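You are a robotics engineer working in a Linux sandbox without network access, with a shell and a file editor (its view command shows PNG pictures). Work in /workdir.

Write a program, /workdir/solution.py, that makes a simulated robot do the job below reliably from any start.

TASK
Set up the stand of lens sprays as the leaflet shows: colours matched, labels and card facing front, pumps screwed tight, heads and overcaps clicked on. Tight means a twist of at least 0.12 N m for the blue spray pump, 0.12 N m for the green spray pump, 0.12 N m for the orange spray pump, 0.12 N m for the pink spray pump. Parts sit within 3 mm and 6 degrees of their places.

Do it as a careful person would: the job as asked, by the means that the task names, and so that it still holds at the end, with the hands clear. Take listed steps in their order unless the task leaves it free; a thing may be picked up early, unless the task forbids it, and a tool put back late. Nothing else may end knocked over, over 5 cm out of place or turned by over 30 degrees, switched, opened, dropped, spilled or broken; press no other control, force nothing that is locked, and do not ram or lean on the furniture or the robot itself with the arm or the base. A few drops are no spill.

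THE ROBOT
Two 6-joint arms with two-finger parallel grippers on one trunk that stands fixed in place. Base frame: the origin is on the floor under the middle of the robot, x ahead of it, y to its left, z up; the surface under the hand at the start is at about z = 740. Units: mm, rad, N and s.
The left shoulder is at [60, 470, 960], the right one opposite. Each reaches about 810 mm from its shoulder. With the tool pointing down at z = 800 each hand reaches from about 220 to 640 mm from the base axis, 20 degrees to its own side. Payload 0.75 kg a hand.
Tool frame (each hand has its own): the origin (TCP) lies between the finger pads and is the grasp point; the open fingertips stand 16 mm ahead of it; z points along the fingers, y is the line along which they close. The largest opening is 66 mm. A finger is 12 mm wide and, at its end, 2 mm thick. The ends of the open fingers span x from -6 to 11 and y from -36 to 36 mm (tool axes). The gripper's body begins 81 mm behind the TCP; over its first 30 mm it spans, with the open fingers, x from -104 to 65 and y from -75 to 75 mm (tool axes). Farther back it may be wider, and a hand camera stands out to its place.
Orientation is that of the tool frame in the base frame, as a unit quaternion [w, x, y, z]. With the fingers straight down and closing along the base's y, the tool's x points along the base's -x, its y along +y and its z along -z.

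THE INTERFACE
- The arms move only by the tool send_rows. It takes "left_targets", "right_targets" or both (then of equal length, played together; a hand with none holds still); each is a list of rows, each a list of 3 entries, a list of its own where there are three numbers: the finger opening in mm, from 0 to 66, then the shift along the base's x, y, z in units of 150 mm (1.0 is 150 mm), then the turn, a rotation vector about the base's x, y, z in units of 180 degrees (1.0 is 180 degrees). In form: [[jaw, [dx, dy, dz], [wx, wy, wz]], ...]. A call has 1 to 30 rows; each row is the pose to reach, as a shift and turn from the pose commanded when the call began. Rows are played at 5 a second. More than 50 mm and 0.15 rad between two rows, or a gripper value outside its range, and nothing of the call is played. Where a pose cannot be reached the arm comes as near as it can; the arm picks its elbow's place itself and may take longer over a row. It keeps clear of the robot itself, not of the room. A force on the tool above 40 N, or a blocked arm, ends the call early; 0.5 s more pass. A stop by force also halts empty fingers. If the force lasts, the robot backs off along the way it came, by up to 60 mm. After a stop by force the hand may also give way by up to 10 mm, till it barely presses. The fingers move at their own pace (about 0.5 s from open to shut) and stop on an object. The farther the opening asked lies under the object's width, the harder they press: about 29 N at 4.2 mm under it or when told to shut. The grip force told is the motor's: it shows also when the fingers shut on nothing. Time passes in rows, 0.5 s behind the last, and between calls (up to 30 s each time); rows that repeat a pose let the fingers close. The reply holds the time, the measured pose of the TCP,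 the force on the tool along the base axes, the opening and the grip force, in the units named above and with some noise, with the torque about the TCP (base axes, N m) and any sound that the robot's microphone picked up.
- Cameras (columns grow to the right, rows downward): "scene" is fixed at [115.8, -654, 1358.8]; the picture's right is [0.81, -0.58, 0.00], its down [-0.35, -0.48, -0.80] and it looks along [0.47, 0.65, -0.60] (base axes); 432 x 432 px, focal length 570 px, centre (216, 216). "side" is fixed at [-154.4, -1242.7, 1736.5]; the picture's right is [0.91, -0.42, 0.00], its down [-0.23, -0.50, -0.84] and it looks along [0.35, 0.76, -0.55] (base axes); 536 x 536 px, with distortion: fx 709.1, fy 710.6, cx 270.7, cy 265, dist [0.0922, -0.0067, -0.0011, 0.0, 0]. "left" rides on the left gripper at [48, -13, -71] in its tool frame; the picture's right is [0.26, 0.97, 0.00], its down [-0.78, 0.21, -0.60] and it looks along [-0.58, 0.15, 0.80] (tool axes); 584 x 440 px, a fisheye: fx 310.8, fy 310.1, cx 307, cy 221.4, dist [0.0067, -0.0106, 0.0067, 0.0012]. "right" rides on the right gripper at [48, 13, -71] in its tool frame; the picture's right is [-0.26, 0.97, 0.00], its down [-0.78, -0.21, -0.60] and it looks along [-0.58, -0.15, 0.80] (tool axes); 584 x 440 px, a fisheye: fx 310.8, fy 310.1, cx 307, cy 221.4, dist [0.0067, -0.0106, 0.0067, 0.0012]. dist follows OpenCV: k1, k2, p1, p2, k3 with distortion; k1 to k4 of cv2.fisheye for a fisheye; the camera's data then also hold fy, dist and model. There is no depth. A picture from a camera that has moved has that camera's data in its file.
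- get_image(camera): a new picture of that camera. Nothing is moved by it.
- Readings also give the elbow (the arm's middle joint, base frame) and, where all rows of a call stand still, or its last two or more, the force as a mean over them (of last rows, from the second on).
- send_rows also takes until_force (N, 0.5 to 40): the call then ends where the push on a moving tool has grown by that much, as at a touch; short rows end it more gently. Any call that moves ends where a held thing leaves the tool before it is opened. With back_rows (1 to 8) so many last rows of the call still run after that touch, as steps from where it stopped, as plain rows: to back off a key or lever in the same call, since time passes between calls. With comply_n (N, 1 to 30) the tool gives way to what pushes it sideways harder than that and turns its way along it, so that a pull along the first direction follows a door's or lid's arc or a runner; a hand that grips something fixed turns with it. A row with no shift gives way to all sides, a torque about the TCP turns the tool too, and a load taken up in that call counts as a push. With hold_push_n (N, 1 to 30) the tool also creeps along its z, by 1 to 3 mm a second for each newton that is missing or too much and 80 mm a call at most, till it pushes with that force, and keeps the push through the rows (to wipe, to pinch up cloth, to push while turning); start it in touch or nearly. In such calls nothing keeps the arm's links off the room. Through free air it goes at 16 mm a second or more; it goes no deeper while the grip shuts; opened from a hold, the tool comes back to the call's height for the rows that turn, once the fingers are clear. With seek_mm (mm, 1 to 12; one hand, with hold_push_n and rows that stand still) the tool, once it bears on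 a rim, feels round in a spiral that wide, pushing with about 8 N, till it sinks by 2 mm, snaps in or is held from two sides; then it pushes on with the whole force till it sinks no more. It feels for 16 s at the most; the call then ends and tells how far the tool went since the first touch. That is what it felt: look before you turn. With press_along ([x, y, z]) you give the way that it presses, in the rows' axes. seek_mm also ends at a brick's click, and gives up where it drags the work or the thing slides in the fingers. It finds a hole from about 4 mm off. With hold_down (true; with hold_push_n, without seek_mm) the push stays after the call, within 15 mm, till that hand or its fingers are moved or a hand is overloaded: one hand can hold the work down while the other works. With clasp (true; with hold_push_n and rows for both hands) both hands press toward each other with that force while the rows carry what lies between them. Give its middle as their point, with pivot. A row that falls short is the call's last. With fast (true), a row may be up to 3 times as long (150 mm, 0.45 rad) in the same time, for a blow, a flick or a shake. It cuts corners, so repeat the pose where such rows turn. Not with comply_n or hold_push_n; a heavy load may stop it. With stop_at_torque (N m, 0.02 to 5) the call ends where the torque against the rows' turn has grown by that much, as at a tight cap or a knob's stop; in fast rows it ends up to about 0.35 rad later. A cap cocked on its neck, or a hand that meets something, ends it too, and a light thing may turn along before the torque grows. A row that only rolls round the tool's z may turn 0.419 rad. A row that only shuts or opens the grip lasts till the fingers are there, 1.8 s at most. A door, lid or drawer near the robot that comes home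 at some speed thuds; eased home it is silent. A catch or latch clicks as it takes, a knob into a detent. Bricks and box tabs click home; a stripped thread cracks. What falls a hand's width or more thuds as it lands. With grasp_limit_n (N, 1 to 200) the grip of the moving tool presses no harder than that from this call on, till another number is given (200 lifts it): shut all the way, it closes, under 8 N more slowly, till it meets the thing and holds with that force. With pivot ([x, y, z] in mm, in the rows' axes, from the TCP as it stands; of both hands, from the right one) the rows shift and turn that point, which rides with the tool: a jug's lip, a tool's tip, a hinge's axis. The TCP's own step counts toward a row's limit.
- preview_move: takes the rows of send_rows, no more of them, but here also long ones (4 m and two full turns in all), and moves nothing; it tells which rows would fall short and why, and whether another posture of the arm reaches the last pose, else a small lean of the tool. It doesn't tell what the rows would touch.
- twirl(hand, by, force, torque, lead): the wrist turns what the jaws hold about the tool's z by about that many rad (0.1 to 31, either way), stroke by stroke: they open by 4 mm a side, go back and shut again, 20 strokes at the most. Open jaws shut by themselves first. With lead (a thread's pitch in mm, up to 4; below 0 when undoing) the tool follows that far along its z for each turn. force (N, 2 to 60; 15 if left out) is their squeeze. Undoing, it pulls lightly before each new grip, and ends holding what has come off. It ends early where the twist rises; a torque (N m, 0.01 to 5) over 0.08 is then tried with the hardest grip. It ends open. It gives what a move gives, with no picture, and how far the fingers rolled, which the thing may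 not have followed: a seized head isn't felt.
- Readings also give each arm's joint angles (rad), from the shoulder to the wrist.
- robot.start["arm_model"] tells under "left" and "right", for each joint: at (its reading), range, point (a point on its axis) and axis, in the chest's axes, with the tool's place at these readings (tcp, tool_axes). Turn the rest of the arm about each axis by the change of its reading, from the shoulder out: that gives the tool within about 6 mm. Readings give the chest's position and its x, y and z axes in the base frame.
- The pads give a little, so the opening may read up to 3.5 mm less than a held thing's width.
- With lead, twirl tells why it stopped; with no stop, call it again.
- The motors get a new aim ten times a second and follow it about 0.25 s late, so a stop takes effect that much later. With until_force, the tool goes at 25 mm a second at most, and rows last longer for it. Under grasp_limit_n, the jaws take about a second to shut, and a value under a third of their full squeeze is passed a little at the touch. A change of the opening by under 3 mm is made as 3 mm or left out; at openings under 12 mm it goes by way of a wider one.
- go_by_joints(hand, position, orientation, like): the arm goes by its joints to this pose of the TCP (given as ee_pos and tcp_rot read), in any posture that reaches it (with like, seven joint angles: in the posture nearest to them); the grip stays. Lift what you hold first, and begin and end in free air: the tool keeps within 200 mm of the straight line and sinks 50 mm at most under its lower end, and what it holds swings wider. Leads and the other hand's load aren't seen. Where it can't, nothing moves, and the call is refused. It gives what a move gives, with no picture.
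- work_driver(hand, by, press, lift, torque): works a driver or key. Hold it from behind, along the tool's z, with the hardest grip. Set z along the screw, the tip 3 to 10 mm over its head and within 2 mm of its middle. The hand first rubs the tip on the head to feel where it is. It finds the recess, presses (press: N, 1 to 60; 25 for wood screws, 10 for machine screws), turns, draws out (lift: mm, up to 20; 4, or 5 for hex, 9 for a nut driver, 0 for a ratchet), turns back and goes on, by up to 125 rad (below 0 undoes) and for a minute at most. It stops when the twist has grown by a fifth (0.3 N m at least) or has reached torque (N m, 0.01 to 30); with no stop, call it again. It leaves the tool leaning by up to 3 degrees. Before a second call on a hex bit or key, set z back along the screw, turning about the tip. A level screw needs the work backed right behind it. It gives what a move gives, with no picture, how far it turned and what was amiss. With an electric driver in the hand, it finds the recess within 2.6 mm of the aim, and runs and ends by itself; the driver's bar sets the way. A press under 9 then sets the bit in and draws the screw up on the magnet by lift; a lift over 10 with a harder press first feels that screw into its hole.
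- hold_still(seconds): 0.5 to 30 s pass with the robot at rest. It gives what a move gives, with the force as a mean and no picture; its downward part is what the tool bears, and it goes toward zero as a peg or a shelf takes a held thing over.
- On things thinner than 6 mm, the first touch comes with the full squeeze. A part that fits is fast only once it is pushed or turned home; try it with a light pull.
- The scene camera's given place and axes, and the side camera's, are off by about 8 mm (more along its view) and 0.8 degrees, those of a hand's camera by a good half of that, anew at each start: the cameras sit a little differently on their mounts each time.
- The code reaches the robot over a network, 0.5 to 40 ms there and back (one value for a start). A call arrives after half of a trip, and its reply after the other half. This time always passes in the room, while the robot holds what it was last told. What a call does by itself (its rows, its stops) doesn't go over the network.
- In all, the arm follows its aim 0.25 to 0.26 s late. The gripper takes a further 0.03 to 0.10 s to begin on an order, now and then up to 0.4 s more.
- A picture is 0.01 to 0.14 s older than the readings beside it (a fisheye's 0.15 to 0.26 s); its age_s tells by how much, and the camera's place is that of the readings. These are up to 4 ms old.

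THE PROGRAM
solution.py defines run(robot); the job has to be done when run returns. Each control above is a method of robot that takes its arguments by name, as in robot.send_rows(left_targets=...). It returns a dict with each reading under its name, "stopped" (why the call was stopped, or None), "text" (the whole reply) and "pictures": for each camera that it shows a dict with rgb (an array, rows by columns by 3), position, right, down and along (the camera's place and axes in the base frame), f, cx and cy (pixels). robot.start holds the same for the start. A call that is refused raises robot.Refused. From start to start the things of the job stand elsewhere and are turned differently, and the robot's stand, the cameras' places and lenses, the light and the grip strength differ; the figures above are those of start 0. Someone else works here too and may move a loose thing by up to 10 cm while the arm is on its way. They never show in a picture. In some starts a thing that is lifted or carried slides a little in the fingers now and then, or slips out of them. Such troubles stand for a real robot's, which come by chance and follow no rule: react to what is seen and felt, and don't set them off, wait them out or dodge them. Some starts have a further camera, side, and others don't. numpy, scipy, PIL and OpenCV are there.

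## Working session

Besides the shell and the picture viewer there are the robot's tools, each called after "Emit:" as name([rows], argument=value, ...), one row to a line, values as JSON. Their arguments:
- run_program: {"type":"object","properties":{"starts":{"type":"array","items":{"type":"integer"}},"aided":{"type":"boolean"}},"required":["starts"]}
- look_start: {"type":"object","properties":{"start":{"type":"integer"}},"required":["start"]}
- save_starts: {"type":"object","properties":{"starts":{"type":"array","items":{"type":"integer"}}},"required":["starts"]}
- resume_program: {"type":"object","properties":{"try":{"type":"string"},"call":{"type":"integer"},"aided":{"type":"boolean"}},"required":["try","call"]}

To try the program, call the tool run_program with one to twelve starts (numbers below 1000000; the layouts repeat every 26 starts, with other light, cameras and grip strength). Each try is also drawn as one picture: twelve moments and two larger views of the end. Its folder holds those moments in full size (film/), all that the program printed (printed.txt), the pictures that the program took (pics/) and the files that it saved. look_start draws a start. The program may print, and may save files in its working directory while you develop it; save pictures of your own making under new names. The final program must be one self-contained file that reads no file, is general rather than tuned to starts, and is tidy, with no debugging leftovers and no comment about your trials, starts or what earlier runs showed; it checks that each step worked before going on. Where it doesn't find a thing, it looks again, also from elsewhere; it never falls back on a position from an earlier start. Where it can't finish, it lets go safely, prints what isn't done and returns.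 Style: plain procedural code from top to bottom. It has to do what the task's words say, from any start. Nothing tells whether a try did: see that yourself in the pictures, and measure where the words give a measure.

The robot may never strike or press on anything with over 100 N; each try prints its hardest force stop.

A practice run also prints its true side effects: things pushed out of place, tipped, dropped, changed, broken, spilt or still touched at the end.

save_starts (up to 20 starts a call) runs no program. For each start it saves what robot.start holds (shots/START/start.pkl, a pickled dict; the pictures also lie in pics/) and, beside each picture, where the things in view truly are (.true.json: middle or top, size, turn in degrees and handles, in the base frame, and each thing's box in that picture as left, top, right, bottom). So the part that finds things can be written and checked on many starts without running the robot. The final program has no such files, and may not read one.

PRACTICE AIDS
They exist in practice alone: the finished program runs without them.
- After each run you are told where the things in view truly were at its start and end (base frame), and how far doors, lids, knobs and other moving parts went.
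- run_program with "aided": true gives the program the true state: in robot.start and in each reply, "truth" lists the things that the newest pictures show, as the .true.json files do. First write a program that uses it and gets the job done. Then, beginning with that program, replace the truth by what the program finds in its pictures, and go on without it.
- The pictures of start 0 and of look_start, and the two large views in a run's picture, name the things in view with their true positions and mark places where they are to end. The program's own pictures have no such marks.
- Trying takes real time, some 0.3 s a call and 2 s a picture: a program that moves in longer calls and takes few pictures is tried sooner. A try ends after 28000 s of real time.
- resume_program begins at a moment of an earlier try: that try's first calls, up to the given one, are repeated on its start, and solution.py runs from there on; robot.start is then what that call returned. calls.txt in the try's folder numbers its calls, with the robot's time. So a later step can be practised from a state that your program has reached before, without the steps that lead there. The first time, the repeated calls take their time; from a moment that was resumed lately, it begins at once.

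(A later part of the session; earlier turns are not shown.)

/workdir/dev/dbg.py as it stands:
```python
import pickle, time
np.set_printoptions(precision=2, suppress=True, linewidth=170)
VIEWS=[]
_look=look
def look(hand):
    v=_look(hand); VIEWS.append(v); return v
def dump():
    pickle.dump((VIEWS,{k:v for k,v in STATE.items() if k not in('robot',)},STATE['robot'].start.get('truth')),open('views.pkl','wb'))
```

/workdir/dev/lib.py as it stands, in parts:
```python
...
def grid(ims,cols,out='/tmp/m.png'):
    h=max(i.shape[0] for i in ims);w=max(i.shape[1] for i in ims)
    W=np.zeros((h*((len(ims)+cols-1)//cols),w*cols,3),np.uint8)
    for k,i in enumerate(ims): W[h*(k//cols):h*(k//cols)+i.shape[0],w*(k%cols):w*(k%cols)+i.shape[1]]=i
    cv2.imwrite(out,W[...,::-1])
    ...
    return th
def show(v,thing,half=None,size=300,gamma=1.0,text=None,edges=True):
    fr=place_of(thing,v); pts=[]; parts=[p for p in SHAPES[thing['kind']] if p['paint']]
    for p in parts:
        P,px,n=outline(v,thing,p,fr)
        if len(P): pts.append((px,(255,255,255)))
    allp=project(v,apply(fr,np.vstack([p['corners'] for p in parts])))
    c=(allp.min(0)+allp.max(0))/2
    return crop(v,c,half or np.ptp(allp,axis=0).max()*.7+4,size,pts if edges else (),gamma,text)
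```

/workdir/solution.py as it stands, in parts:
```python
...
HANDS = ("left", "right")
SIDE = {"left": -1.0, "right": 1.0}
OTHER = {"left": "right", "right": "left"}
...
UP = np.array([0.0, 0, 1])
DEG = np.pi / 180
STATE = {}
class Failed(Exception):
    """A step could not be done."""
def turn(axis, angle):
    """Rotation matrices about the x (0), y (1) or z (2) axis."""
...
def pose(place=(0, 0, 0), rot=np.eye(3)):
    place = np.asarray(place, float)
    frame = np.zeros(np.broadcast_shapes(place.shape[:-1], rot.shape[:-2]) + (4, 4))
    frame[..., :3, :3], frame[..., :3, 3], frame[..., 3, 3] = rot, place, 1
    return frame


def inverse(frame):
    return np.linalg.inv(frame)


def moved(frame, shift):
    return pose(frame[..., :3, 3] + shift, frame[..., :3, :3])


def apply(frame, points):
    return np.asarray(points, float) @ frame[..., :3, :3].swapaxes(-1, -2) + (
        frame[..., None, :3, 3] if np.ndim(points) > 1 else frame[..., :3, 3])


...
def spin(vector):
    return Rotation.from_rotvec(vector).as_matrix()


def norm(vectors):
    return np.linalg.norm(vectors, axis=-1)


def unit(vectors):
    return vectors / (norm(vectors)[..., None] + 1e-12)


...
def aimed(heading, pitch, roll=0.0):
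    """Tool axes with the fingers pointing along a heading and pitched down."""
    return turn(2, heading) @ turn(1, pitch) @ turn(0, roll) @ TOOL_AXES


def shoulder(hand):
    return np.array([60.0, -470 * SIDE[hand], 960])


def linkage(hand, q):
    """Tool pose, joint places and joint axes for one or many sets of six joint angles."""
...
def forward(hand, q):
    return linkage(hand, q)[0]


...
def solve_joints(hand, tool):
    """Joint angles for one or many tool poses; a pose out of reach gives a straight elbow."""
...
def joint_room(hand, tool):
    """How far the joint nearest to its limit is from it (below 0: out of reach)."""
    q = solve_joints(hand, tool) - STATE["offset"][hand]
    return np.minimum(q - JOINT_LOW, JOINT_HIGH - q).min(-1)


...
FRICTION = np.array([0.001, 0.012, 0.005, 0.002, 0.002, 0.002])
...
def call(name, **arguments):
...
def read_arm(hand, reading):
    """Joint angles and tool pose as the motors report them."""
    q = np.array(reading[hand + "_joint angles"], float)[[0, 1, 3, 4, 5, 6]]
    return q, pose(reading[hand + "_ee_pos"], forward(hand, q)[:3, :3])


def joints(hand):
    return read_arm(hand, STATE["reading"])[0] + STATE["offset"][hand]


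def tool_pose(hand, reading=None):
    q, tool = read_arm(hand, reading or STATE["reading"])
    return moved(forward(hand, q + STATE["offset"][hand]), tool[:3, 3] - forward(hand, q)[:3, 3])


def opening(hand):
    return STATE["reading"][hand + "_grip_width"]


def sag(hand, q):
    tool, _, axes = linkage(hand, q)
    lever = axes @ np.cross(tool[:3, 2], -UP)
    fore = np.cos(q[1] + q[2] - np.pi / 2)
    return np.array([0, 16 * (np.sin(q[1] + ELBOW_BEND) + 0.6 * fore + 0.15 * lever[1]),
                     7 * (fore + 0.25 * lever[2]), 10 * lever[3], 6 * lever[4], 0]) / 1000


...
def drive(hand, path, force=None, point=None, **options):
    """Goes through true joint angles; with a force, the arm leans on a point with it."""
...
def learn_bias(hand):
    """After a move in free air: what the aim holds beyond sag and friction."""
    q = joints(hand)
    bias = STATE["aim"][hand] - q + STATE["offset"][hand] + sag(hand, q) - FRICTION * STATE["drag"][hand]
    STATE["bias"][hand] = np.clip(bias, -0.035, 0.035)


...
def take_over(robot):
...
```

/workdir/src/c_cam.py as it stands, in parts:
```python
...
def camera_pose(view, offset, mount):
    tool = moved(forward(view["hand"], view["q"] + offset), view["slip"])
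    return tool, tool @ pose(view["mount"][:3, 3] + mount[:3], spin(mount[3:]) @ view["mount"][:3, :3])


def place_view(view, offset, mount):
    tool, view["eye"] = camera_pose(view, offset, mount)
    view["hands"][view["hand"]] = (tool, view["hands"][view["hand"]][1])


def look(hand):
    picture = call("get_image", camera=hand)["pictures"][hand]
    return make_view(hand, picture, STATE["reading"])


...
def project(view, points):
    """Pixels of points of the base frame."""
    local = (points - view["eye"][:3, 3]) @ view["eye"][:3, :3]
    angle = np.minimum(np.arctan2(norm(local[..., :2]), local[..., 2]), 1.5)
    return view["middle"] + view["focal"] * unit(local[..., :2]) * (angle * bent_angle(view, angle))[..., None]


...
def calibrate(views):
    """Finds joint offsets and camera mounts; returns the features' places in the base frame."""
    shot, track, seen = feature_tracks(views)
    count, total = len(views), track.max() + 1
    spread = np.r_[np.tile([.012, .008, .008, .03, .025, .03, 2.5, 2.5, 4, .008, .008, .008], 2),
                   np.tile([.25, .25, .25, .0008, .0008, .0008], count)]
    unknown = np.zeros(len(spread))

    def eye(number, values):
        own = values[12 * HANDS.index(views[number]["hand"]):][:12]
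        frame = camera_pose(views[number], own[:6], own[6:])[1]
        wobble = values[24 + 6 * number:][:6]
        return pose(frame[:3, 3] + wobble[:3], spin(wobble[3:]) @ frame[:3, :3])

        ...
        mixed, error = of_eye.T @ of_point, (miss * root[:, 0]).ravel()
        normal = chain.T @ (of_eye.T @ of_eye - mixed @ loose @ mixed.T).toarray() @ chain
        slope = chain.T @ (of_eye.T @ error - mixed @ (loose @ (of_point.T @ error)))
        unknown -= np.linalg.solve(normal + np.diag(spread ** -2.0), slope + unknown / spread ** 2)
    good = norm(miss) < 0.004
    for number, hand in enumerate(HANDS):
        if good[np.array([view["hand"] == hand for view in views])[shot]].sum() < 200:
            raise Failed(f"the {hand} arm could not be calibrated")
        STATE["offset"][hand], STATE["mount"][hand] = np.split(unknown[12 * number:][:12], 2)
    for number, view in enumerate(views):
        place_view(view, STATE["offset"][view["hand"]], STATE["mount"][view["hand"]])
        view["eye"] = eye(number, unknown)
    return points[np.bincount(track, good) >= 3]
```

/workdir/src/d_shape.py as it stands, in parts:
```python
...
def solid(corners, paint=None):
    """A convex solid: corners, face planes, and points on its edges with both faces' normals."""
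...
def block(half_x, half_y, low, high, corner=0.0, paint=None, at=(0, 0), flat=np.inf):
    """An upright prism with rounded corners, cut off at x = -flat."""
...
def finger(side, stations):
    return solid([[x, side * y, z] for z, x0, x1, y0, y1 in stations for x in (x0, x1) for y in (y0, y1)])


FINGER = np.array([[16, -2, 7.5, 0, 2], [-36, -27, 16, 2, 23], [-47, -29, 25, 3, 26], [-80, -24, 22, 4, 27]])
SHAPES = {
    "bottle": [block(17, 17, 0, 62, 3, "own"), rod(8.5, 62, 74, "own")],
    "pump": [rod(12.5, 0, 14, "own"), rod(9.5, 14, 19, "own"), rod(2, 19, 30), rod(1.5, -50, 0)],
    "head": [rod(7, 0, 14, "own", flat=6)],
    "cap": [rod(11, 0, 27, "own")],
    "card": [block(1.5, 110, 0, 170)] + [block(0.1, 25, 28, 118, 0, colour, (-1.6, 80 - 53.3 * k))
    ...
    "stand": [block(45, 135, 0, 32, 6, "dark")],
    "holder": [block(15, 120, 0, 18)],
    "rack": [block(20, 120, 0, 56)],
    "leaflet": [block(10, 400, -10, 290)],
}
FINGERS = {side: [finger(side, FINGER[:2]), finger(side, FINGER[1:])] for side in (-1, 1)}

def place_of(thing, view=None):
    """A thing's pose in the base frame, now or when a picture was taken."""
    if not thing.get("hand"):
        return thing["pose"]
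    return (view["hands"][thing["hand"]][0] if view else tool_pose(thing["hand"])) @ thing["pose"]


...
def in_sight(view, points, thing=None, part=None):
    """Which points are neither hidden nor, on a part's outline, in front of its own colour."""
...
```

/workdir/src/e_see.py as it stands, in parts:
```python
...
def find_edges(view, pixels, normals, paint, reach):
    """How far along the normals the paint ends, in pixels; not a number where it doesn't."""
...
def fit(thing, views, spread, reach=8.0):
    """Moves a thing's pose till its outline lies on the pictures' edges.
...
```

View /tmp/m.png

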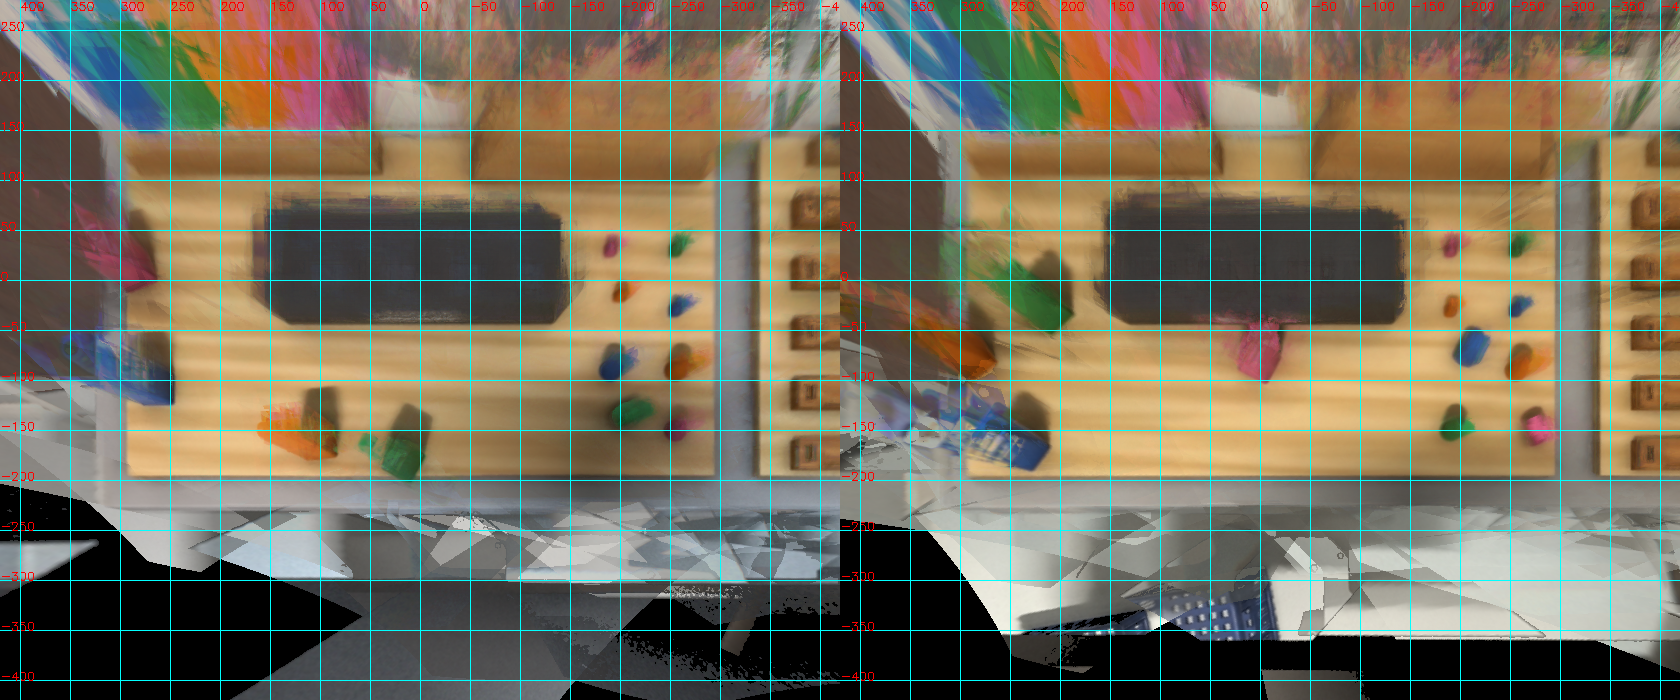

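```bash
cd /workdir && python3 - <<'E'
import re
s=open('src/d_shape.py').read()
s=s.replace('''    return solid([[x, side * y, z] for z''','''    return solid([[x, PAD[1] + side * y, z] for z''')
s=s.replace('''FINGER = np.array([[16, -2, 7.5, 0, 2], [-36, -27, 16, 2, 23], [-47, -29, 25, 3, 26], [-80, -24, 22, 4, 27]])''',
'''PAD = np.array([2.7, 0.7, 0])
FINGER = np.array([[16, -2.1, 7.6, 0, 2.65], [-20, -14.9, 15.1, 3.55, 17.4], [-36, -22, 18.5, 5, 24],
                   [-47, -27, 26, 6, 28], [-80, -24, 22, 7, 28]])''')
s=s.replace('finger(side, FINGER[:2]), finger(side, FINGER[1:])','finger(side, FINGER[:3]), finger(side, FINGER[2:])')
s=s.replace('''    "holder": [block(15, 120, 0, 18)],
    "rack": [block(20, 120, 0, 56)],
    "leaflet": [block(10, 400, -10, 290)],
''','''    "fixtures": [block(15, 120, 0, 18, at=(118, 160)), block(20, 120, 0, 56, at=(117, -168)),
                 block(30, 400, -10, 290, at=(185, -335)), block(170, 150, -10, 60, at=(-25, -480))],
    "mat": [block(171, 295, -9, 0, at=(-24, 0)), block(600, 900, -30, -9)],
''')
open('src/d_shape.py','w').write(s)
s=open('src/c_cam.py').read()
s=s.replace('''    spread = np.r_[np.tile([.012, .008, .008, .03, .025, .03, 2.5, 2.5, 4, .008, .008, .008], 2),''','''    spread = np.r_[np.tile([.015, .008, .008, .04, .025, .03, .25, .25, .25, .002, .002, .003], 2),''')
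s=s.replace("camera_pose(views[number], own[:6], own[6:])[1]",'''camera_pose(views[number], own[:6], STATE["mount"][views[number]["hand"]] + own[6:])[1]''')
s=s.replace('''        STATE["offset"][hand], STATE["mount"][hand] = np.split(unknown[12 * number:][:12], 2)
    for number, view in enumerate(views):
        place_view(view, STATE["offset"][view["hand"]], STATE["mount"][view["hand"]])
        view["eye"] = eye(number, unknown)
''','''    eyes = [eye(number, unknown) for number in range(count)]
    for number, hand in enumerate(HANDS):
        STATE["offset"][hand] = unknown[12 * number:][:6]
        STATE["mount"][hand] = STATE["mount"][hand] + unknown[12 * number + 6:][:6]
    for view, frame in zip(views, eyes):
        place_view(view, STATE["offset"][view["hand"]], STATE["mount"][view["hand"]])
        view["eye"] = frame
''')
open('src/c_cam.py','w').write(s)
E
cat >> src/e_see.py <<'E'

def find_mount(hand, views):
    """Finds how a camera sits on its hand from the edges of the open fingers."""
    view = dict(views[0], rgb=np.percentile([v["rgb"] for v in views], 75, axis=0).astype(np.uint8))
    (tip, back, front, _, thick), (root, far_back, far_front, far_inner, far_outer) = FINGER[:2]
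    lines = [((back, 0, tip), (far_back, far_inner, root), 14), ((front, thick, tip), (far_front, far_outer, root), 14),
             ((back, 0, tip), (front, 0, tip), 5)]
    points = np.vstack([np.linspace(a, b, count + 2)[1:-1] for a, b, count in lines])
    along = np.vstack([np.tile(unit(np.subtract(b, a)), (count, 1)) for a, b, count in lines])
    points = points + (0, view["hands"][hand][1] / 2, 0)
    points, along = np.vstack([points, points * (1, -1, 1)]) + (0, PAD[1], 0), np.vstack([along, along * (1, -1, 1)])

    def seen(mount, where):
        view["eye"] = pose(view["mount"][:3, 3] + mount[:3], spin(mount[3:6]) @ view["mount"][:3, :3])
        return project(view, where)

    mount, spread = np.zeros(7), np.array([4, 4, 6, 0.008, 0.008, 0.008, 0.2])
    for reach in (40, 25, 12, 6, 3):
        pixels = seen(mount, points)
        normals = unit((seen(mount, points + along) - pixels)[:, ::-1] * (1, -1))
        inside = np.repeat(pixels.reshape(2, -1, 2).mean(1), len(points) // 2, 0)
        normals *= np.sign(((pixels - inside) * normals).sum(1))[:, None]
        shift = find_edges(view, pixels, normals, "dark", reach)
        found = np.isfinite(shift)
        slopes = np.stack([((seen(mount + step, points) - pixels) * normals).sum(1) * 1e4
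                           for step in np.eye(7) * 1e-4], 1)[found] + np.eye(7)[6]
        misses = shift[found] + slopes[:, :6] @ mount[:6]
        for _ in range(5):
            weight = 6 / (1 + ((misses - slopes @ mount) / (reach / 3)) ** 2)
            mount = np.linalg.solve((slopes.T * weight) @ slopes + np.diag(spread ** -2.0), (slopes.T * weight) @ misses)
    if (np.abs(misses - slopes @ mount) < 1).sum() < 45:
        raise Failed(f"the fingers are not found in the {hand} camera's pictures")
    STATE["mount"][hand] = mount[:6]
E
cat > src/f_plan.py <<'E'
# ---------------------------------------------------------------- keeping clear

def hand_balls(hand, jaw):
    """Points with radii that fill a hand, in its tool frame."""
    balls = []
    for side in (-1, 1):
        for z in (16, 10, 3, -5, -13, -20, -28, -36):
            x0, x1, y0, y1 = (np.interp(-z, -FINGER[:, 0], FINGER[:, k]) for k in range(1, 5))
            balls += [[x, side * (jaw / 2 + y), z, 0] for x in (x0, (x0 + x1) / 2, x1) for y in (y0, y1)]
        balls += [[x, side * (jaw / 2 + 17), z, 12] for x in (-15, 14) for z in (-48, -66)]
    balls += [[x, y, -95, 16] for x in (-14, 10) for y in np.linspace(-61, 61, 7)]
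    balls += [[-4, 0, -125, 35], [-4, 0, -165, 36], [0, 0, -205, 42], [-78, 0, -120, 31], [-45, 0, -122, 16],
              [53, 13 * SIDE[hand], -77, 14], [36, 13 * SIDE[hand], -86, 9]]
    return np.array(balls, float)


def arm_balls(hand, q):
    """Places along the forearm, for one or many sets of joint angles."""
    places = linkage(hand, q)[1]
    return places[..., 3:4, :] + np.linspace(0.18, 1, 6)[:, None] * (places[..., 2:3, :] - places[..., 3:4, :])


def outer_points(thing):
    """Points that cover a thing, in its own frame."""
    points = np.vstack([part["edges"][:, 0] for part in SHAPES[thing["kind"]]])
    return points[np.unique((points / 7).round(), axis=0, return_index=True)[1]]


def load_of(hand):
    return next((thing for thing in STATE["things"].values() if thing.get("hand") == hand), None)


def gaps(points, radii, skip=(), far=40.0):
    """The distance of balls from the nearest thing, up to a limit."""
    gap = np.full(points.shape[:-1], far)
    flat, radii = points.reshape(-1, 3), np.broadcast_to(radii, gap.shape).ravel()
    for thing in STATE["things"].values():
        if any(thing is other for other in skip):
            continue
        frame, parts = place_of(thing), SHAPES[thing["kind"]]
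        for part in parts[:1] if thing["kind"] == "card" else parts:
            corners = apply(frame, part["corners"])
            near = np.nonzero(np.abs(flat[:, 2] - corners[:, 2].mean()) < np.ptp(corners[:, 2]) / 2 + far + radii)[0]
            near = near[(np.abs(flat[near] - corners.mean(0)).T < np.ptp(corners, axis=0)[:, None] / 2 + far + radii[near]).all(0)]
            planes = part["planes"] @ inverse(frame)
            depth = (flat[near] @ planes[:, :3].T + planes[:, 3]).max(1) - radii[near]
            gap.ravel()[near] = np.minimum(gap.ravel()[near], depth)
    return gap


def clearance(hand, tools, jaw=None, skip=(), loaded=True, alone=False):
    """How far the arm and its load stay from everything else, for many tool poses."""
    balls, load = hand_balls(hand, opening(hand) if jaw is None else jaw), load_of(hand)
    if load and loaded:
        balls = np.vstack([balls, np.pad(apply(load["pose"], outer_points(load)), ((0, 0), (0, 1)))])
    points = np.concatenate([apply(tools, balls[:, :3]), arm_balls(hand, solve_joints(hand, tools))], 1)
    radii = np.r_[balls[:, 3], np.full(6, 42.0)]
    gap = gaps(points, radii, tuple(skip) + (load,))
    gap = np.minimum(gap, np.maximum(points[..., 0] - 185, points[..., 2] - 870) - radii).min(1)
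    if not alone:
        other = OTHER[hand]
        coarse = np.array([[0, 0, -10, 25 + opening(other) / 4], [0, 0, -50, 35 + opening(other) / 4], [0, -45, -92, 42],
                           [0, 45, -92, 42], [45, 0, -80, 28], [-75, 0, -120, 38], [0, 0, -150, 45], [0, 0, -205, 45]])
        centres = np.vstack([apply(tool_pose(other), coarse[:, :3]), arm_balls(other, joints(other))])
        for centre, radius in zip(centres, np.r_[coarse[:, 3], np.full(6, 45.0)]):
            gap = np.minimum(gap, (norm(points - centre) - radii).min(1) - radius - 10)
    return gap


def route(hand, goal):
    """Joint angles of a clear way to a tool pose, or None."""
    begin, end = joints(hand), solve_joints(hand, goal)

    def lifted(q, height, back):
        tool = forward(hand, q)
        tool = moved(tool, height * UP + back * unit((shoulder(hand) - tool[:3, 3]) * (1, 1, 0)))
        return [] if height + back == 0 or joint_room(hand, tool) < 0 else [solve_joints(hand, tool)]

    lifts = ((0, 0), (45, 0), (100, 10), (170, 50), (70, 120))
    ways = [lifted(begin, *first) + lifted(end, *last) + [end] for first in lifts for last in lifts]
    chance = np.random.default_rng(0)
    for _ in range(40):
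        via = (begin + end) / 2 + chance.normal((0, -0.35, 0.2, 0, 0, 0), (0.3, 0.25, 0.3, 0.1, 0.4, 0.3))
        if joint_room(hand, forward(hand, via)) > 0:
            ways.append(lifted(begin, 45, 0) + [via] + lifted(end, 45, 0) + [end])
    levers = np.array([600, 600, 450, 150, 200, 100])
    for way in sorted(ways, key=lambda way: norm(np.diff([begin] + way, axis=0) * levers).sum()):
        path = np.vstack([[begin]] + [np.linspace(a, b, int(norm((b - a) * levers) / 14) + 2)[1:]
                                      for a, b in zip([begin] + way, way)])
        tools = forward(hand, path)
        gap = clearance(hand, tools)
        gone = np.r_[0, np.cumsum(norm(np.diff(path, axis=0) * levers))]
        if (gap >= np.minimum(np.minimum(gap[0] + 0.1 * gone, gap[-1] + 0.1 * (gone[-1] - gone)), 22) - 2).all():
            return way
    return None


def travel(hand, goal, jaw=None, pace=34.0):
    way = route(hand, goal)
    if way is None:
        raise Failed(f"the {hand} arm finds no clear way")
    for q in way[:-1]:
        drive(hand, [q], pace=pace)
    drive(hand, way[-1:], jaw=jaw, pace=pace, rest=1)
    learn_bias(hand)


def park(hand):
    goal = pose((300, -430 * SIDE[hand], 1010), aimed(0, 75 * DEG))
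    if norm(tool_pose(hand)[:3, 3] - goal[:3, 3]) > 30:
        travel(hand, goal)


def watch(hand, point, thing=None, earlier=(), distance=60.0, toward=None):
    """Takes a close picture of a point, from another direction than the earlier ones."""
    headings, pitches, aways = (grid.ravel() for grid in np.meshgrid(
        np.arange(-180, 180, 12) * DEG, np.arange(30, 116, 12) * DEG, (distance, distance + 45, distance + 110)))
    rots = aimed(headings, pitches)
    tools = pose(point - (rots @ np.c_[0.3 * aways + 5, 0 * aways, aways][..., None])[..., 0], rots)
    eyes = apply(tools, np.array([48.0, 13 * SIDE[hand], -71]))
    cost = norm((solve_joints(hand, tools) - joints(hand)) * (2, 2, 2, 0.6, 0.6, 0.4)) + (aways - distance) / 40
    for view in earlier:
        cost += 5 * np.maximum(unit(eyes - point) @ unit(view["eye"][:3, 3] - point) - 0.55, 0) ** 2 / 0.2
    if toward is not None:
        cost += 8 * (1 - unit(eyes - point) @ unit(np.asarray(toward, float)))
    order = np.argsort(cost)
    order = order[joint_room(hand, tools[order]) > 0.06]
    for k in order[clearance(hand, tools[order]) > 16][:60]:
        seen_from = {"eye": pose(eyes[k]), "hands": {h: (tools[k] if h == hand else tool_pose(h), opening(h)) for h in HANDS}}
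        if in_sight(seen_from, point + np.vstack([np.eye(3), -np.eye(3)[:2]]) * 5, thing).all() and route(hand, tools[k]):
            travel(hand, tools[k])
            return look(hand)
    return None
E
cat > dev/common.py <<'E'
SURVEY=[(300,330,950,0,100,0),(420,340,940,-35,80,25),(490,210,970,-35,55,-25),(470,60,960,-15,60,35),(400,-30,960,-45,70,0),(370,30,930,-30,95,-25),(290,130,1010,5,75,20),(270,0,930,-15,105,40),(400,170,930,-5,85,-50),(330,230,910,-30,60,0),(430,270,1010,0,95,0)]
KIND={'bottle':'bottle','pump':'pump','head':'head','overcap':'cap','card':'card'}
def from_truth(truth):
    th={}
    for t in truth:
        w=t['name'].split()
        if w[-1] not in KIND: continue
        kind=KIND[w[-1]]; col=w[0] if kind!='card' else None
        R=turn(2,(t['yaw']+90)*DEG)
        if t['tilt']>45: R=turn(2,t['yaw']*DEG)@turn(1,90*DEG)
        cz={'bottle':37,'pump':-10,'head':7,'cap':13.5,'card':85}[kind]
        th[kind,col]=dict(kind=kind,colour=col,pose=pose(np.array(t['centre'])-R@[0,0,cz],R))
    C=th['card',None]['pose'][:3,3]
    for k in ('stand','fixtures','mat'): th[k,None]=dict(kind=k,colour=None,pose=pose(C+(-117,-160,-1)))
    return th
def survey():
    views=[]
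    for h in HANDS:
        park(OTHER[h]); s=-SIDE[h]; own=[]
        for x,y,z,a,p,r in SURVEY:
            travel(h,pose([x,s*y-30*(s<0),z],aimed(s*a*DEG,p*DEG,s*r*DEG))); own.append(look(h))
        find_mount(h,own); views+=own
    for v in views: place_view(v,STATE['offset'][v['hand']],STATE['mount'][v['hand']])
    m={h:STATE['mount'][h].copy() for h in HANDS}
    calibrate(views)
    for h in HANDS: print(h,STATE['offset'][h]/DEG,STATE['mount'][h][:3],(STATE['mount'][h]-m[h])*[1,1,1,57,57,57])
    return views
E
cat > dev/e4.py <<'E'
def run(robot):
  try:
    take_over(robot)
    views=survey()
    tr={}
    for r in [robot.start]+[call('get_image',camera='scene')]:
        for t in r['truth']: tr[t['name']]=t
    th=STATE['things']=from_truth(tr.values())
    for k,t in th.items():
        if k[0] in('fixtures','mat'): continue
        b=t['pose']; r=fit(t,views,[4,4,3,0,0.03*(k[0]=='card'),0.2*(k[0] in('bottle','card','stand','cap'))]); print(k,r,t['pose'][:3,3]-b[:3,3])
    for k in('fixtures','mat'): th[k,None]['pose']=th['stand',None]['pose']
    def close(h,t,off,n,d=25):
        vs=[]
        for i in range(n):
            v=watch(h,apply(t['pose'],off),t,vs,distance=d)
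            if v: v['of']=(t['kind'],t['colour']); vs.append(v)
    close('right',th['pump','orange'],[0,0,15],4)
    close('right',th['head','orange'],[0,0,7],5)
    close('right',th['head','blue'],[0,0,7],3)
    for k,t in th.items():
        if k[0]=='cap' and (t['pose'][2,2]<.5 or k[1]=='orange'): close('right',t,[0,0,13],4)
    close('right',th['stand',None],[0,-60,32],4,45)
    park('right')
    close('left',th['stand',None],[0,60,32],4,45)
    close('left',th['bottle','blue'],[0,0,60],4,40)
    close('left',th['card',None],[0,60,120],3,60)
  finally: dump()
E
cat > mk.sh <<'E'
#!/bin/bash
cd /workdir; cat src/[a-y]_*.py dev/dbg.py dev/common.py "$@" > solution.py; python3 -m py_compile solution.py
E
python3 - <<'E'
s=open('/workdir/dev/lib.py').read()
a=s.index("KIND={"); b=s.index("def show")
s=s[:a]+"exec(open('/workdir/dev/common.py').read())\n"+s[b:]
open('/workdir/dev/lib.py','w').write(s)
E
cat > dev/fake.py <<'E'
# a kinematic stand-in for the robot, to catch programming errors offline
class Fake:
    class Refused(Exception): pass
    def __init__(s,start):
        s.start=start; s.q={h:read_arm(h,start)[0] for h in HANDS}; s.jaw={h:66. for h in HANDS}; s.n=0; s.clock=0
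    def reply(s):
        r={'text':'','stopped':None,'clock':s.clock}; s.n+=1
        for h in HANDS:
            q=s.q[h]
            r[h+'_joint angles']=np.insert(q,2,0); r[h+'_ee_pos']=forward(h,q)[:3,3]; r[h+'_grip_width']=s.jaw[h]; r[h+'_wrist_force']=r[h+'_ft_torque']=[0,0,0]
        return r
    def go_by_joints(s,hand,position,orientation,like): return s.reply()
    def send_rows(s,**k):
        for h in HANDS:
            if h+'_targets' in k:
                j,d,w=k[h+'_targets'][-1]; T=forward(h,STATE['aim'][h]); T=pose(T[:3,3]+np.array(d)*150,spin(np.array(w)*np.pi)@T[:3,:3]); a=solve_joints(h,T); s.q[h]=a+sag(h,a)-FRICTION*STATE['drag'][h]; s.jaw[h]=j; s.clock+=len(k[h+'_targets'])/5+.5
        return s.reply()
    def get_image(s,camera): return dict(s.start)
E
cat > /tmp/h.py <<'E'
exec(open('/workdir/dev/lib.py').read()); exec(open('/workdir/dev/fake.py').read())
for run in ('004_start0','004_start2'):
  V,truth=load(run)
  for h in HANDS:
    b=STATE['mount'][h].copy(); find_mount(h,[v for v in V if v['hand']==h][:11]); print((STATE['mount'][h]-b)*[1,1,1,57,57,57])
S=pickle.load(open('shots/2/start.pkl','rb')); R=Fake(S); take_over(R)
th=STATE['things']=from_truth(truth)
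t0=time.time()
for h in HANDS:
    park(OTHER[h]); s=-SIDE[h]
    for x,y,z,a,p,r in SURVEY:
        T=pose([x,s*y-30*(s<0),z],aimed(s*a*DEG,p*DEG,s*r*DEG)); travel(h,T); print(h,round(joint_room(h,T),2),clearance(h,T[None]),end=' ')
print(time.time()-t0)
vs=[]
for k in (('pump','orange'),('head','orange')):
  vs=[]
  for i in range(3):
    t0=time.time();t=th[k]; v=watch('right',apply(t['pose'],[0,0,10]),t,vs,25); v['eye']=tool_pose('right')@pose((48,13,-71)); vs.append(v); print(v['eye'][:3,3]-t['pose'][:3,3],time.time()-t0)
E
python3 /tmp/h.py
```

```text
[-0.12  0.53 -0.84  0.23  0.2  -0.  ]
[-0.09 -0.71  1.01  0.1   0.05 -0.08]
[ 0.13  0.22 -0.05 -0.15  0.05  0.03]
[ 0.04 -0.04  0.6  -0.03 -0.01  0.27]
left 0.69 [40.] left 0.74 [40.] left 0.33 [40.] left 0.68 [40.] left 0.45 [40.] left 0.35 [40.] left 0.79 [40.] left 0.4 [40.] left 0.86 [40.] left 0.18 [40.] left 0.53 [40.] right 0.64 [40.] right 0.74 [40.] right 0.32 [40.] right 0.66 [40.] right 0.62 [40.] right 0.54 [40.] right 0.82 [40.] right 0.49 [40.] right 0.9 [40.] right 0.16 [40.] right 0.55 [40.] 0.7481036186218262
[-273.4  -139.42  320.15] 0.07341384887695312
[-273.4  -139.42  320.15] 0.07108640670776367
[-273.4  -139.42  320.15] 0.07126569747924805
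[-143.4   -15.42  376.15] 0.11641860008239746
[-143.4   -15.42  376.15] 0.11840224266052246
[-143.4   -15.42  376.15] 0.13739681243896484
```

```bash
cd /workdir && sed -i 's/def get_image(s,camera): return dict(s.start)/def get_image(s,camera): return {"pictures":s.start["pictures"]}/' dev/fake.py && python3 /tmp/h.py | tail -6 && ./mk.sh dev/e4.py
```

```text
[-114.48  -36.75   87.95] 0.07203173637390137
[-15.26 -36.38 147.78] 0.07889723777770996
[-127.5    40.41   61.46] 0.09261345863342285
[47.   55.39 83.26] 0.17559242248535156
[-35.5  13.  106. ] 0.18622851371765137
[ 36.6  -42.66  96.52] 0.1756899356842041
```

Emit:
run_program(starts=[2,24], aided=true)

```text
start 2: the program ran to its end; ended at 267 s after 164 calls; force stops 0; side effects: none; picture: runs/007_start2/film.png
truly, at the start (base frame, mm): blue atomiser bottle middle [365.0, 283.0, 786.0], turned 0.0 degrees; green atomiser bottle middle [292.0, 37.0, 786.0], turned -28.0 degrees; orange atomiser bottle middle [311.0, 121.0, 786.0], turned 6.0 degrees; pink atomiser bottle middle [482.0, 304.0, 786.0], turned 22.0 degrees; header card middle [590.0, 180.0, 835.0], turned -90.0 degrees; blue spray pump middle [588.0, -115.0, 795.0], turned -90.0 degrees; blue spray head middle [443.0, -235.0, 756.0], turned -90.0 degrees; blue overcap middle [383.0, -170.0, 762.0], turned -90.0 degrees; green spray pump middle [588.0, -235.0, 795.0], turned -90.0 degrees; green spray head middle [503.0, -235.0, 756.0], turned -90.0 degrees; green overcap middle [337.0, -186.0, 760.0], turned 117.0 degrees; orange spray pump middle [588.0, -55.0, 795.0], turned -90.0 degrees; orange spray head middle [458.0, -179.0, 756.0], turned 2.0 degrees; orange overcap middle [383.0, -235.0, 762.0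], turned -90.0 degrees; pink spray pump middle [588.0, -175.0, 795.0], turned -90.0 degrees; pink spray head middle [503.0, -170.0, 756.0], turned -90.0 degrees
truly, at the end (base frame, mm): blue atomiser bottle middle [365.0, 283.0, 786.0], turned 0.0 degrees; green atomiser bottle middle [292.0, 37.0, 786.0], turned -28.0 degrees; orange atomiser bottle middle [311.0, 121.0, 786.0], turned 6.0 degrees; pink atomiser bottle middle [482.0, 304.0, 786.0], turned 22.0 degrees; header card middle [590.0, 180.0, 835.0], turned -90.0 degrees; blue spray pump middle [588.0, -115.0, 795.0], turned -90.0 degrees; blue spray head middle [443.0, -235.0, 756.0], turned -90.0 degrees; blue overcap middle [383.0, -170.0, 762.0], turned -90.0 degrees; green spray pump middle [588.0, -235.0, 795.0], turned -90.0 degrees; green spray head middle [503.0, -235.0, 756.0], turned -90.0 degrees; green overcap middle [337.0, -186.0, 760.0], turned -158.0 degrees; orange spray pump middle [588.0, -55.0, 795.0], turned -90.0 degrees; orange spray head middle [395.0, -135.0, 756.0], turned 9.0 degrees; orange overcap middle [383.0, -235.0, 762.0], turned -90.0 degrees; pink spray pump middle [588.0, -175.0, 795.0], turned -90.0 degrees; pink spray head middle [503.0, -170.0, 756.0], turned -90.0 degrees
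left [ 1.09  0.14 -0.05 -3.48 -0.01  1.03] [ 2.42  0.27 -4.3 ] [ 0.39 -0.27 -0.4   0.11 -0.14  0.06]
right [ 0.08  0.02 -0.03  0.44 -0.77 -1.24] [-0.53  0.85  0.1 ] [-0.02  0.1  -0.19  0.16 -0.04 -0.05]
('bottle', 'blue') (np.float64(0.6514913657770801), np.int64(415)) [0.07 3.   0.45]
('bottle', 'green') (np.float64(0.8461538461538461), np.int64(330)) [ 0.68  2.79 -0.92]
('bottle', 'orange') (np.float64(0.8242811501597445), np.int64(516)) [ 0.81  2.68 -0.21]
('bottle', 'pink') (np.float64(0.8571428571428571), np.int64(570)) [-0.52  3.08  0.14]
('card', None) (np.float64(0.8735447611401044), np.int64(2176)) [-1.02  3.18 -0.72]
('pump', 'blue') (np.float64(0.9114093959731544), np.int64(679)) [1.79 2.88 0.27]
('head', 'blue') (np.float64(0.9375), np.int64(270)) [ 2.17  2.89 -0.76]
('cap', 'blue') (np.float64(0.9017543859649123), np.int64(514)) [ 1.76  2.27 -0.35]
('pump', 'green') (np.float64(0.8862876254180602), np.int64(530)) [2.18 2.79 0.09]
('head', 'green') (np.float64(0.9418604651162791), np.int64(162)) [ 2.08  2.91 -0.7 ]
('cap', 'green') (np.float64(0.9316939890710383), np.int64(682)) [ 1.81  2.08 -0.56]
('pump', 'orange') (np.float64(0.8604651162790697), np.int64(666)) [ 1.85  3.1  -0.32]
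('head', 'orange') (np.float64(0.9493243243243243), np.int64(281)) [ 1.25  2.04 -0.59]
('cap', 'orange') (np.float64(0.9424860853432282), np.int64(508)) [ 1.92  2.21 -0.11]
('pump', 'pink') (np.float64(0.8935532233883059), np.int64(596)) [1.95 2.88 0.09]
('head', 'pink') (np.float64(0.8830645161290323), np.int64(219)) [ 1.87  3.05 -0.54]
('stand', None) (np.float64(0.7808716707021792), np.int64(1290)) [1.21 2.94 0.49]

start 24: the program ran to its end; ended at 291 s after 172 calls; force stops 0; side effects: none; picture: runs/007_start24/film.png
truly, at the start (base frame, mm): blue atomiser bottle middle [354.0, 252.0, 786.0], turned -36.0 degrees; green atomiser bottle middle [491.0, 230.0, 786.0], turned 44.0 degrees; orange atomiser bottle middle [445.0, 306.0, 786.0], turned 35.0 degrees; pink atomiser bottle middle [441.0, 21.0, 786.0], turned -28.0 degrees; header card middle [640.0, 180.0, 835.0], turned -90.0 degrees; blue spray pump middle [638.0, -115.0, 795.0], turned -90.0 degrees; blue spray head middle [493.0, -235.0, 756.0], turned -90.0 degrees; blue overcap middle [450.0, -186.0, 760.0], turned 153.0 degrees; green spray pump middle [638.0, -235.0, 795.0], turned -90.0 degrees; green spray head middle [553.0, -235.0, 756.0], turned -90.0 degrees; green overcap middle [373.0, -170.0, 762.0], turned -90.0 degrees; orange spray pump middle [638.0, -55.0, 795.0], turned -90.0 degrees; orange spray head middle [493.0, -170.0, 756.0], turned -90.0 degrees; orange overcap middle [433.0, -235.0, 762.0], turned -90.0 degrees; pink spray pump middle [638.0, -175.0, 795.0], turned -90.0 degrees; pink spray head middle [553.0, -170.0, 756.0], turned -90.0 degrees
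truly, at the end (base frame, mm): blue atomiser bottle middle [354.0, 252.0, 786.0], turned -36.0 degrees; green atomiser bottle middle [491.0, 230.0, 786.0], turned 44.0 degrees; orange atomiser bottle middle [445.0, 306.0, 786.0], turned 35.0 degrees; pink atomiser bottle middle [441.0, 21.0, 786.0], turned -28.0 degrees; header card middle [640.0, 180.0, 835.0], turned -90.0 degrees; blue spray pump middle [638.0, -115.0, 795.0], turned -90.0 degrees; blue spray head middle [493.0, -235.0, 756.0], turned -90.0 degrees; blue overcap middle [450.0, -186.0, 760.0], turned 153.0 degrees; green spray pump middle [638.0, -235.0, 795.0], turned -90.0 degrees; green spray head middle [553.0, -235.0, 756.0], turned -90.0 degrees; green overcap middle [373.0, -170.0, 762.0], turned -90.0 degrees; orange spray pump middle [638.0, -55.0, 795.0], turned -90.0 degrees; orange spray head middle [493.0, -170.0, 756.0], turned -90.0 degrees; orange overcap middle [433.0, -235.0, 762.0], turned -90.0 degrees; pink spray pump middle [638.0, -175.0, 795.0], turned -90.0 degrees; pink spray head middle [553.0, -170.0, 756.0], turned -90.0 degrees
left [ 0.59  0.09  0.07 -0.94 -0.6   3.27] [ 1.2   0.49 -4.13] [ 0.23 -0.07 -0.23 -0.01 -0.18 -0.03]
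right [ 0.31  0.16 -0.1  -1.32  0.21 -1.37] [-3.06 -1.95  2.94] [ 0.12  0.21 -0.22  0.11  0.01 -0.08]
('bottle', 'blue') (np.float64(0.6453125), np.int64(413)) [ 1.15 -0.93 -0.13]
('bottle', 'green') (np.float64(0.8890649762282092), np.int64(561)) [ 0.82 -1.51 -0.47]
('bottle', 'orange') (np.float64(0.8580152671755725), np.int64(562)) [ 1.22 -1.22 -0.48]
('bottle', 'pink') (np.float64(0.8293460925039873), np.int64(520)) [ 0.71 -1.49 -0.29]
('card', None) (np.float64(0.8693553946914857), np.int64(2522)) [-1.83 -2.4  -1.19]
('pump', 'blue') (np.float64(0.9100817438692098), np.int64(668)) [-0.25 -2.27  0.44]
('head', 'blue') (np.float64(0.8398576512455516), np.int64(236)) [-0.29 -1.26  0.33]
('cap', 'blue') (np.float64(0.9027777777777778), np.int64(650)) [-0.11 -2.01  0.85]
('pump', 'green') (np.float64(0.89067055393586), np.int64(611)) [-0.2  -2.03  0.28]
('head', 'green') (np.float64(0.9312320916905444), np.int64(325)) [-0.27 -1.34 -0.26]
('cap', 'green') (np.float64(0.9206798866855525), np.int64(650)) [ 0.05 -1.61  0.51]
('pump', 'orange') (np.float64(0.8912529550827423), np.int64(754)) [ 0.13 -2.21  0.15]
('head', 'orange') (np.float64(0.9191374663072777), np.int64(341)) [-0.32 -1.45  0.07]
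('cap', 'orange') (np.float64(0.986318407960199), np.int64(793)) [-0.18 -1.72  0.69]
('pump', 'pink') (np.float64(0.8933518005540166), np.int64(645)) [-0.16 -2.22  0.47]
('head', 'pink') (np.float64(0.9176136363636364), np.int64(323)) [-0.55 -1.55  0.23]
('stand', None) (np.float64(0.7040998217468806), np.int64(1185)) [-0.02 -1.96  1.03]
```

```bash
cd /workdir && cat > /tmp/h.py <<'E'
exec(open('/workdir/dev/lib.py').read())
import sys
V,S,truth=pickle.load(open('runs/007_start24/views.pkl','rb')); STATE.update(S); th=STATE['things']
ims=[]
for k in dict.fromkeys(v['of'] for v in V if 'of' in v):
    if k[0] in('stand','card'): continue
    vs=[v for v in V if v.get('of')==k]; t=th[k]; b=t['pose']
    r=fit(t,vs,[2,2,2,0,0,0.2*(k[0]!='pump')]); print(k,len(vs),r,t['pose'][:3,3]-b[:3,3],STATE['dbg'][0][6:],t['doubt'][:3])
    ims+=[show(v,t,gamma=.8) for v in vs]
grid(ims,6)
E
python3 /tmp/h.py
```

```text
('pump', 'orange') 4 (np.float64(0.823170731707317), np.int64(135)) [ 0.46  0.01 -0.42] [ 0.05  0.77  0.2   0.3   0.27  0.8   0.28  0.03 -0.48] [0.23 0.2  0.28]
('head', 'orange') 5 (np.float64(0.4954128440366973), np.int64(54)) [-0.58  0.03 -0.14] [-0.03  0.16 -0.15  0.11 -0.12 -0.17  0.29  0.07  0.06 -0.18 -0.06] [0.22 0.22 0.29]
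('head', 'blue') 3 (np.float64(0.5), np.int64(32)) [-0.42  0.45 -0.65] [-0.05  0.06  0.01  0.17 -0.07  0.23 -0.07] [0.24 0.3  0.31]
('cap', 'blue') 4 (np.float64(0.4700854700854701), np.int64(110)) [ 0.68 -0.57 -0.45] [-0.28  0.03 -0.47  0.48 -0.3   0.27  0.18  0.66  0.69] [0.18 0.18 0.21]
('cap', 'orange') 4 (np.float64(0.6352941176470588), np.int64(108)) [ 0.28 -0.12 -0.47] [-0.07  0.32  0.03  0.45 -0.14  0.46  0.28  0.13 -0.39] [0.16 0.17 0.22]
('bottle', 'blue') 4 (np.float64(0.5674740484429066), np.int64(164)) [-0.47 -0.08 -0.29] [-0.2   0.12 -0.33  0.3   0.28  0.71 -0.1  -0.2   0.67] [0.18 0.2  0.2 ]
```

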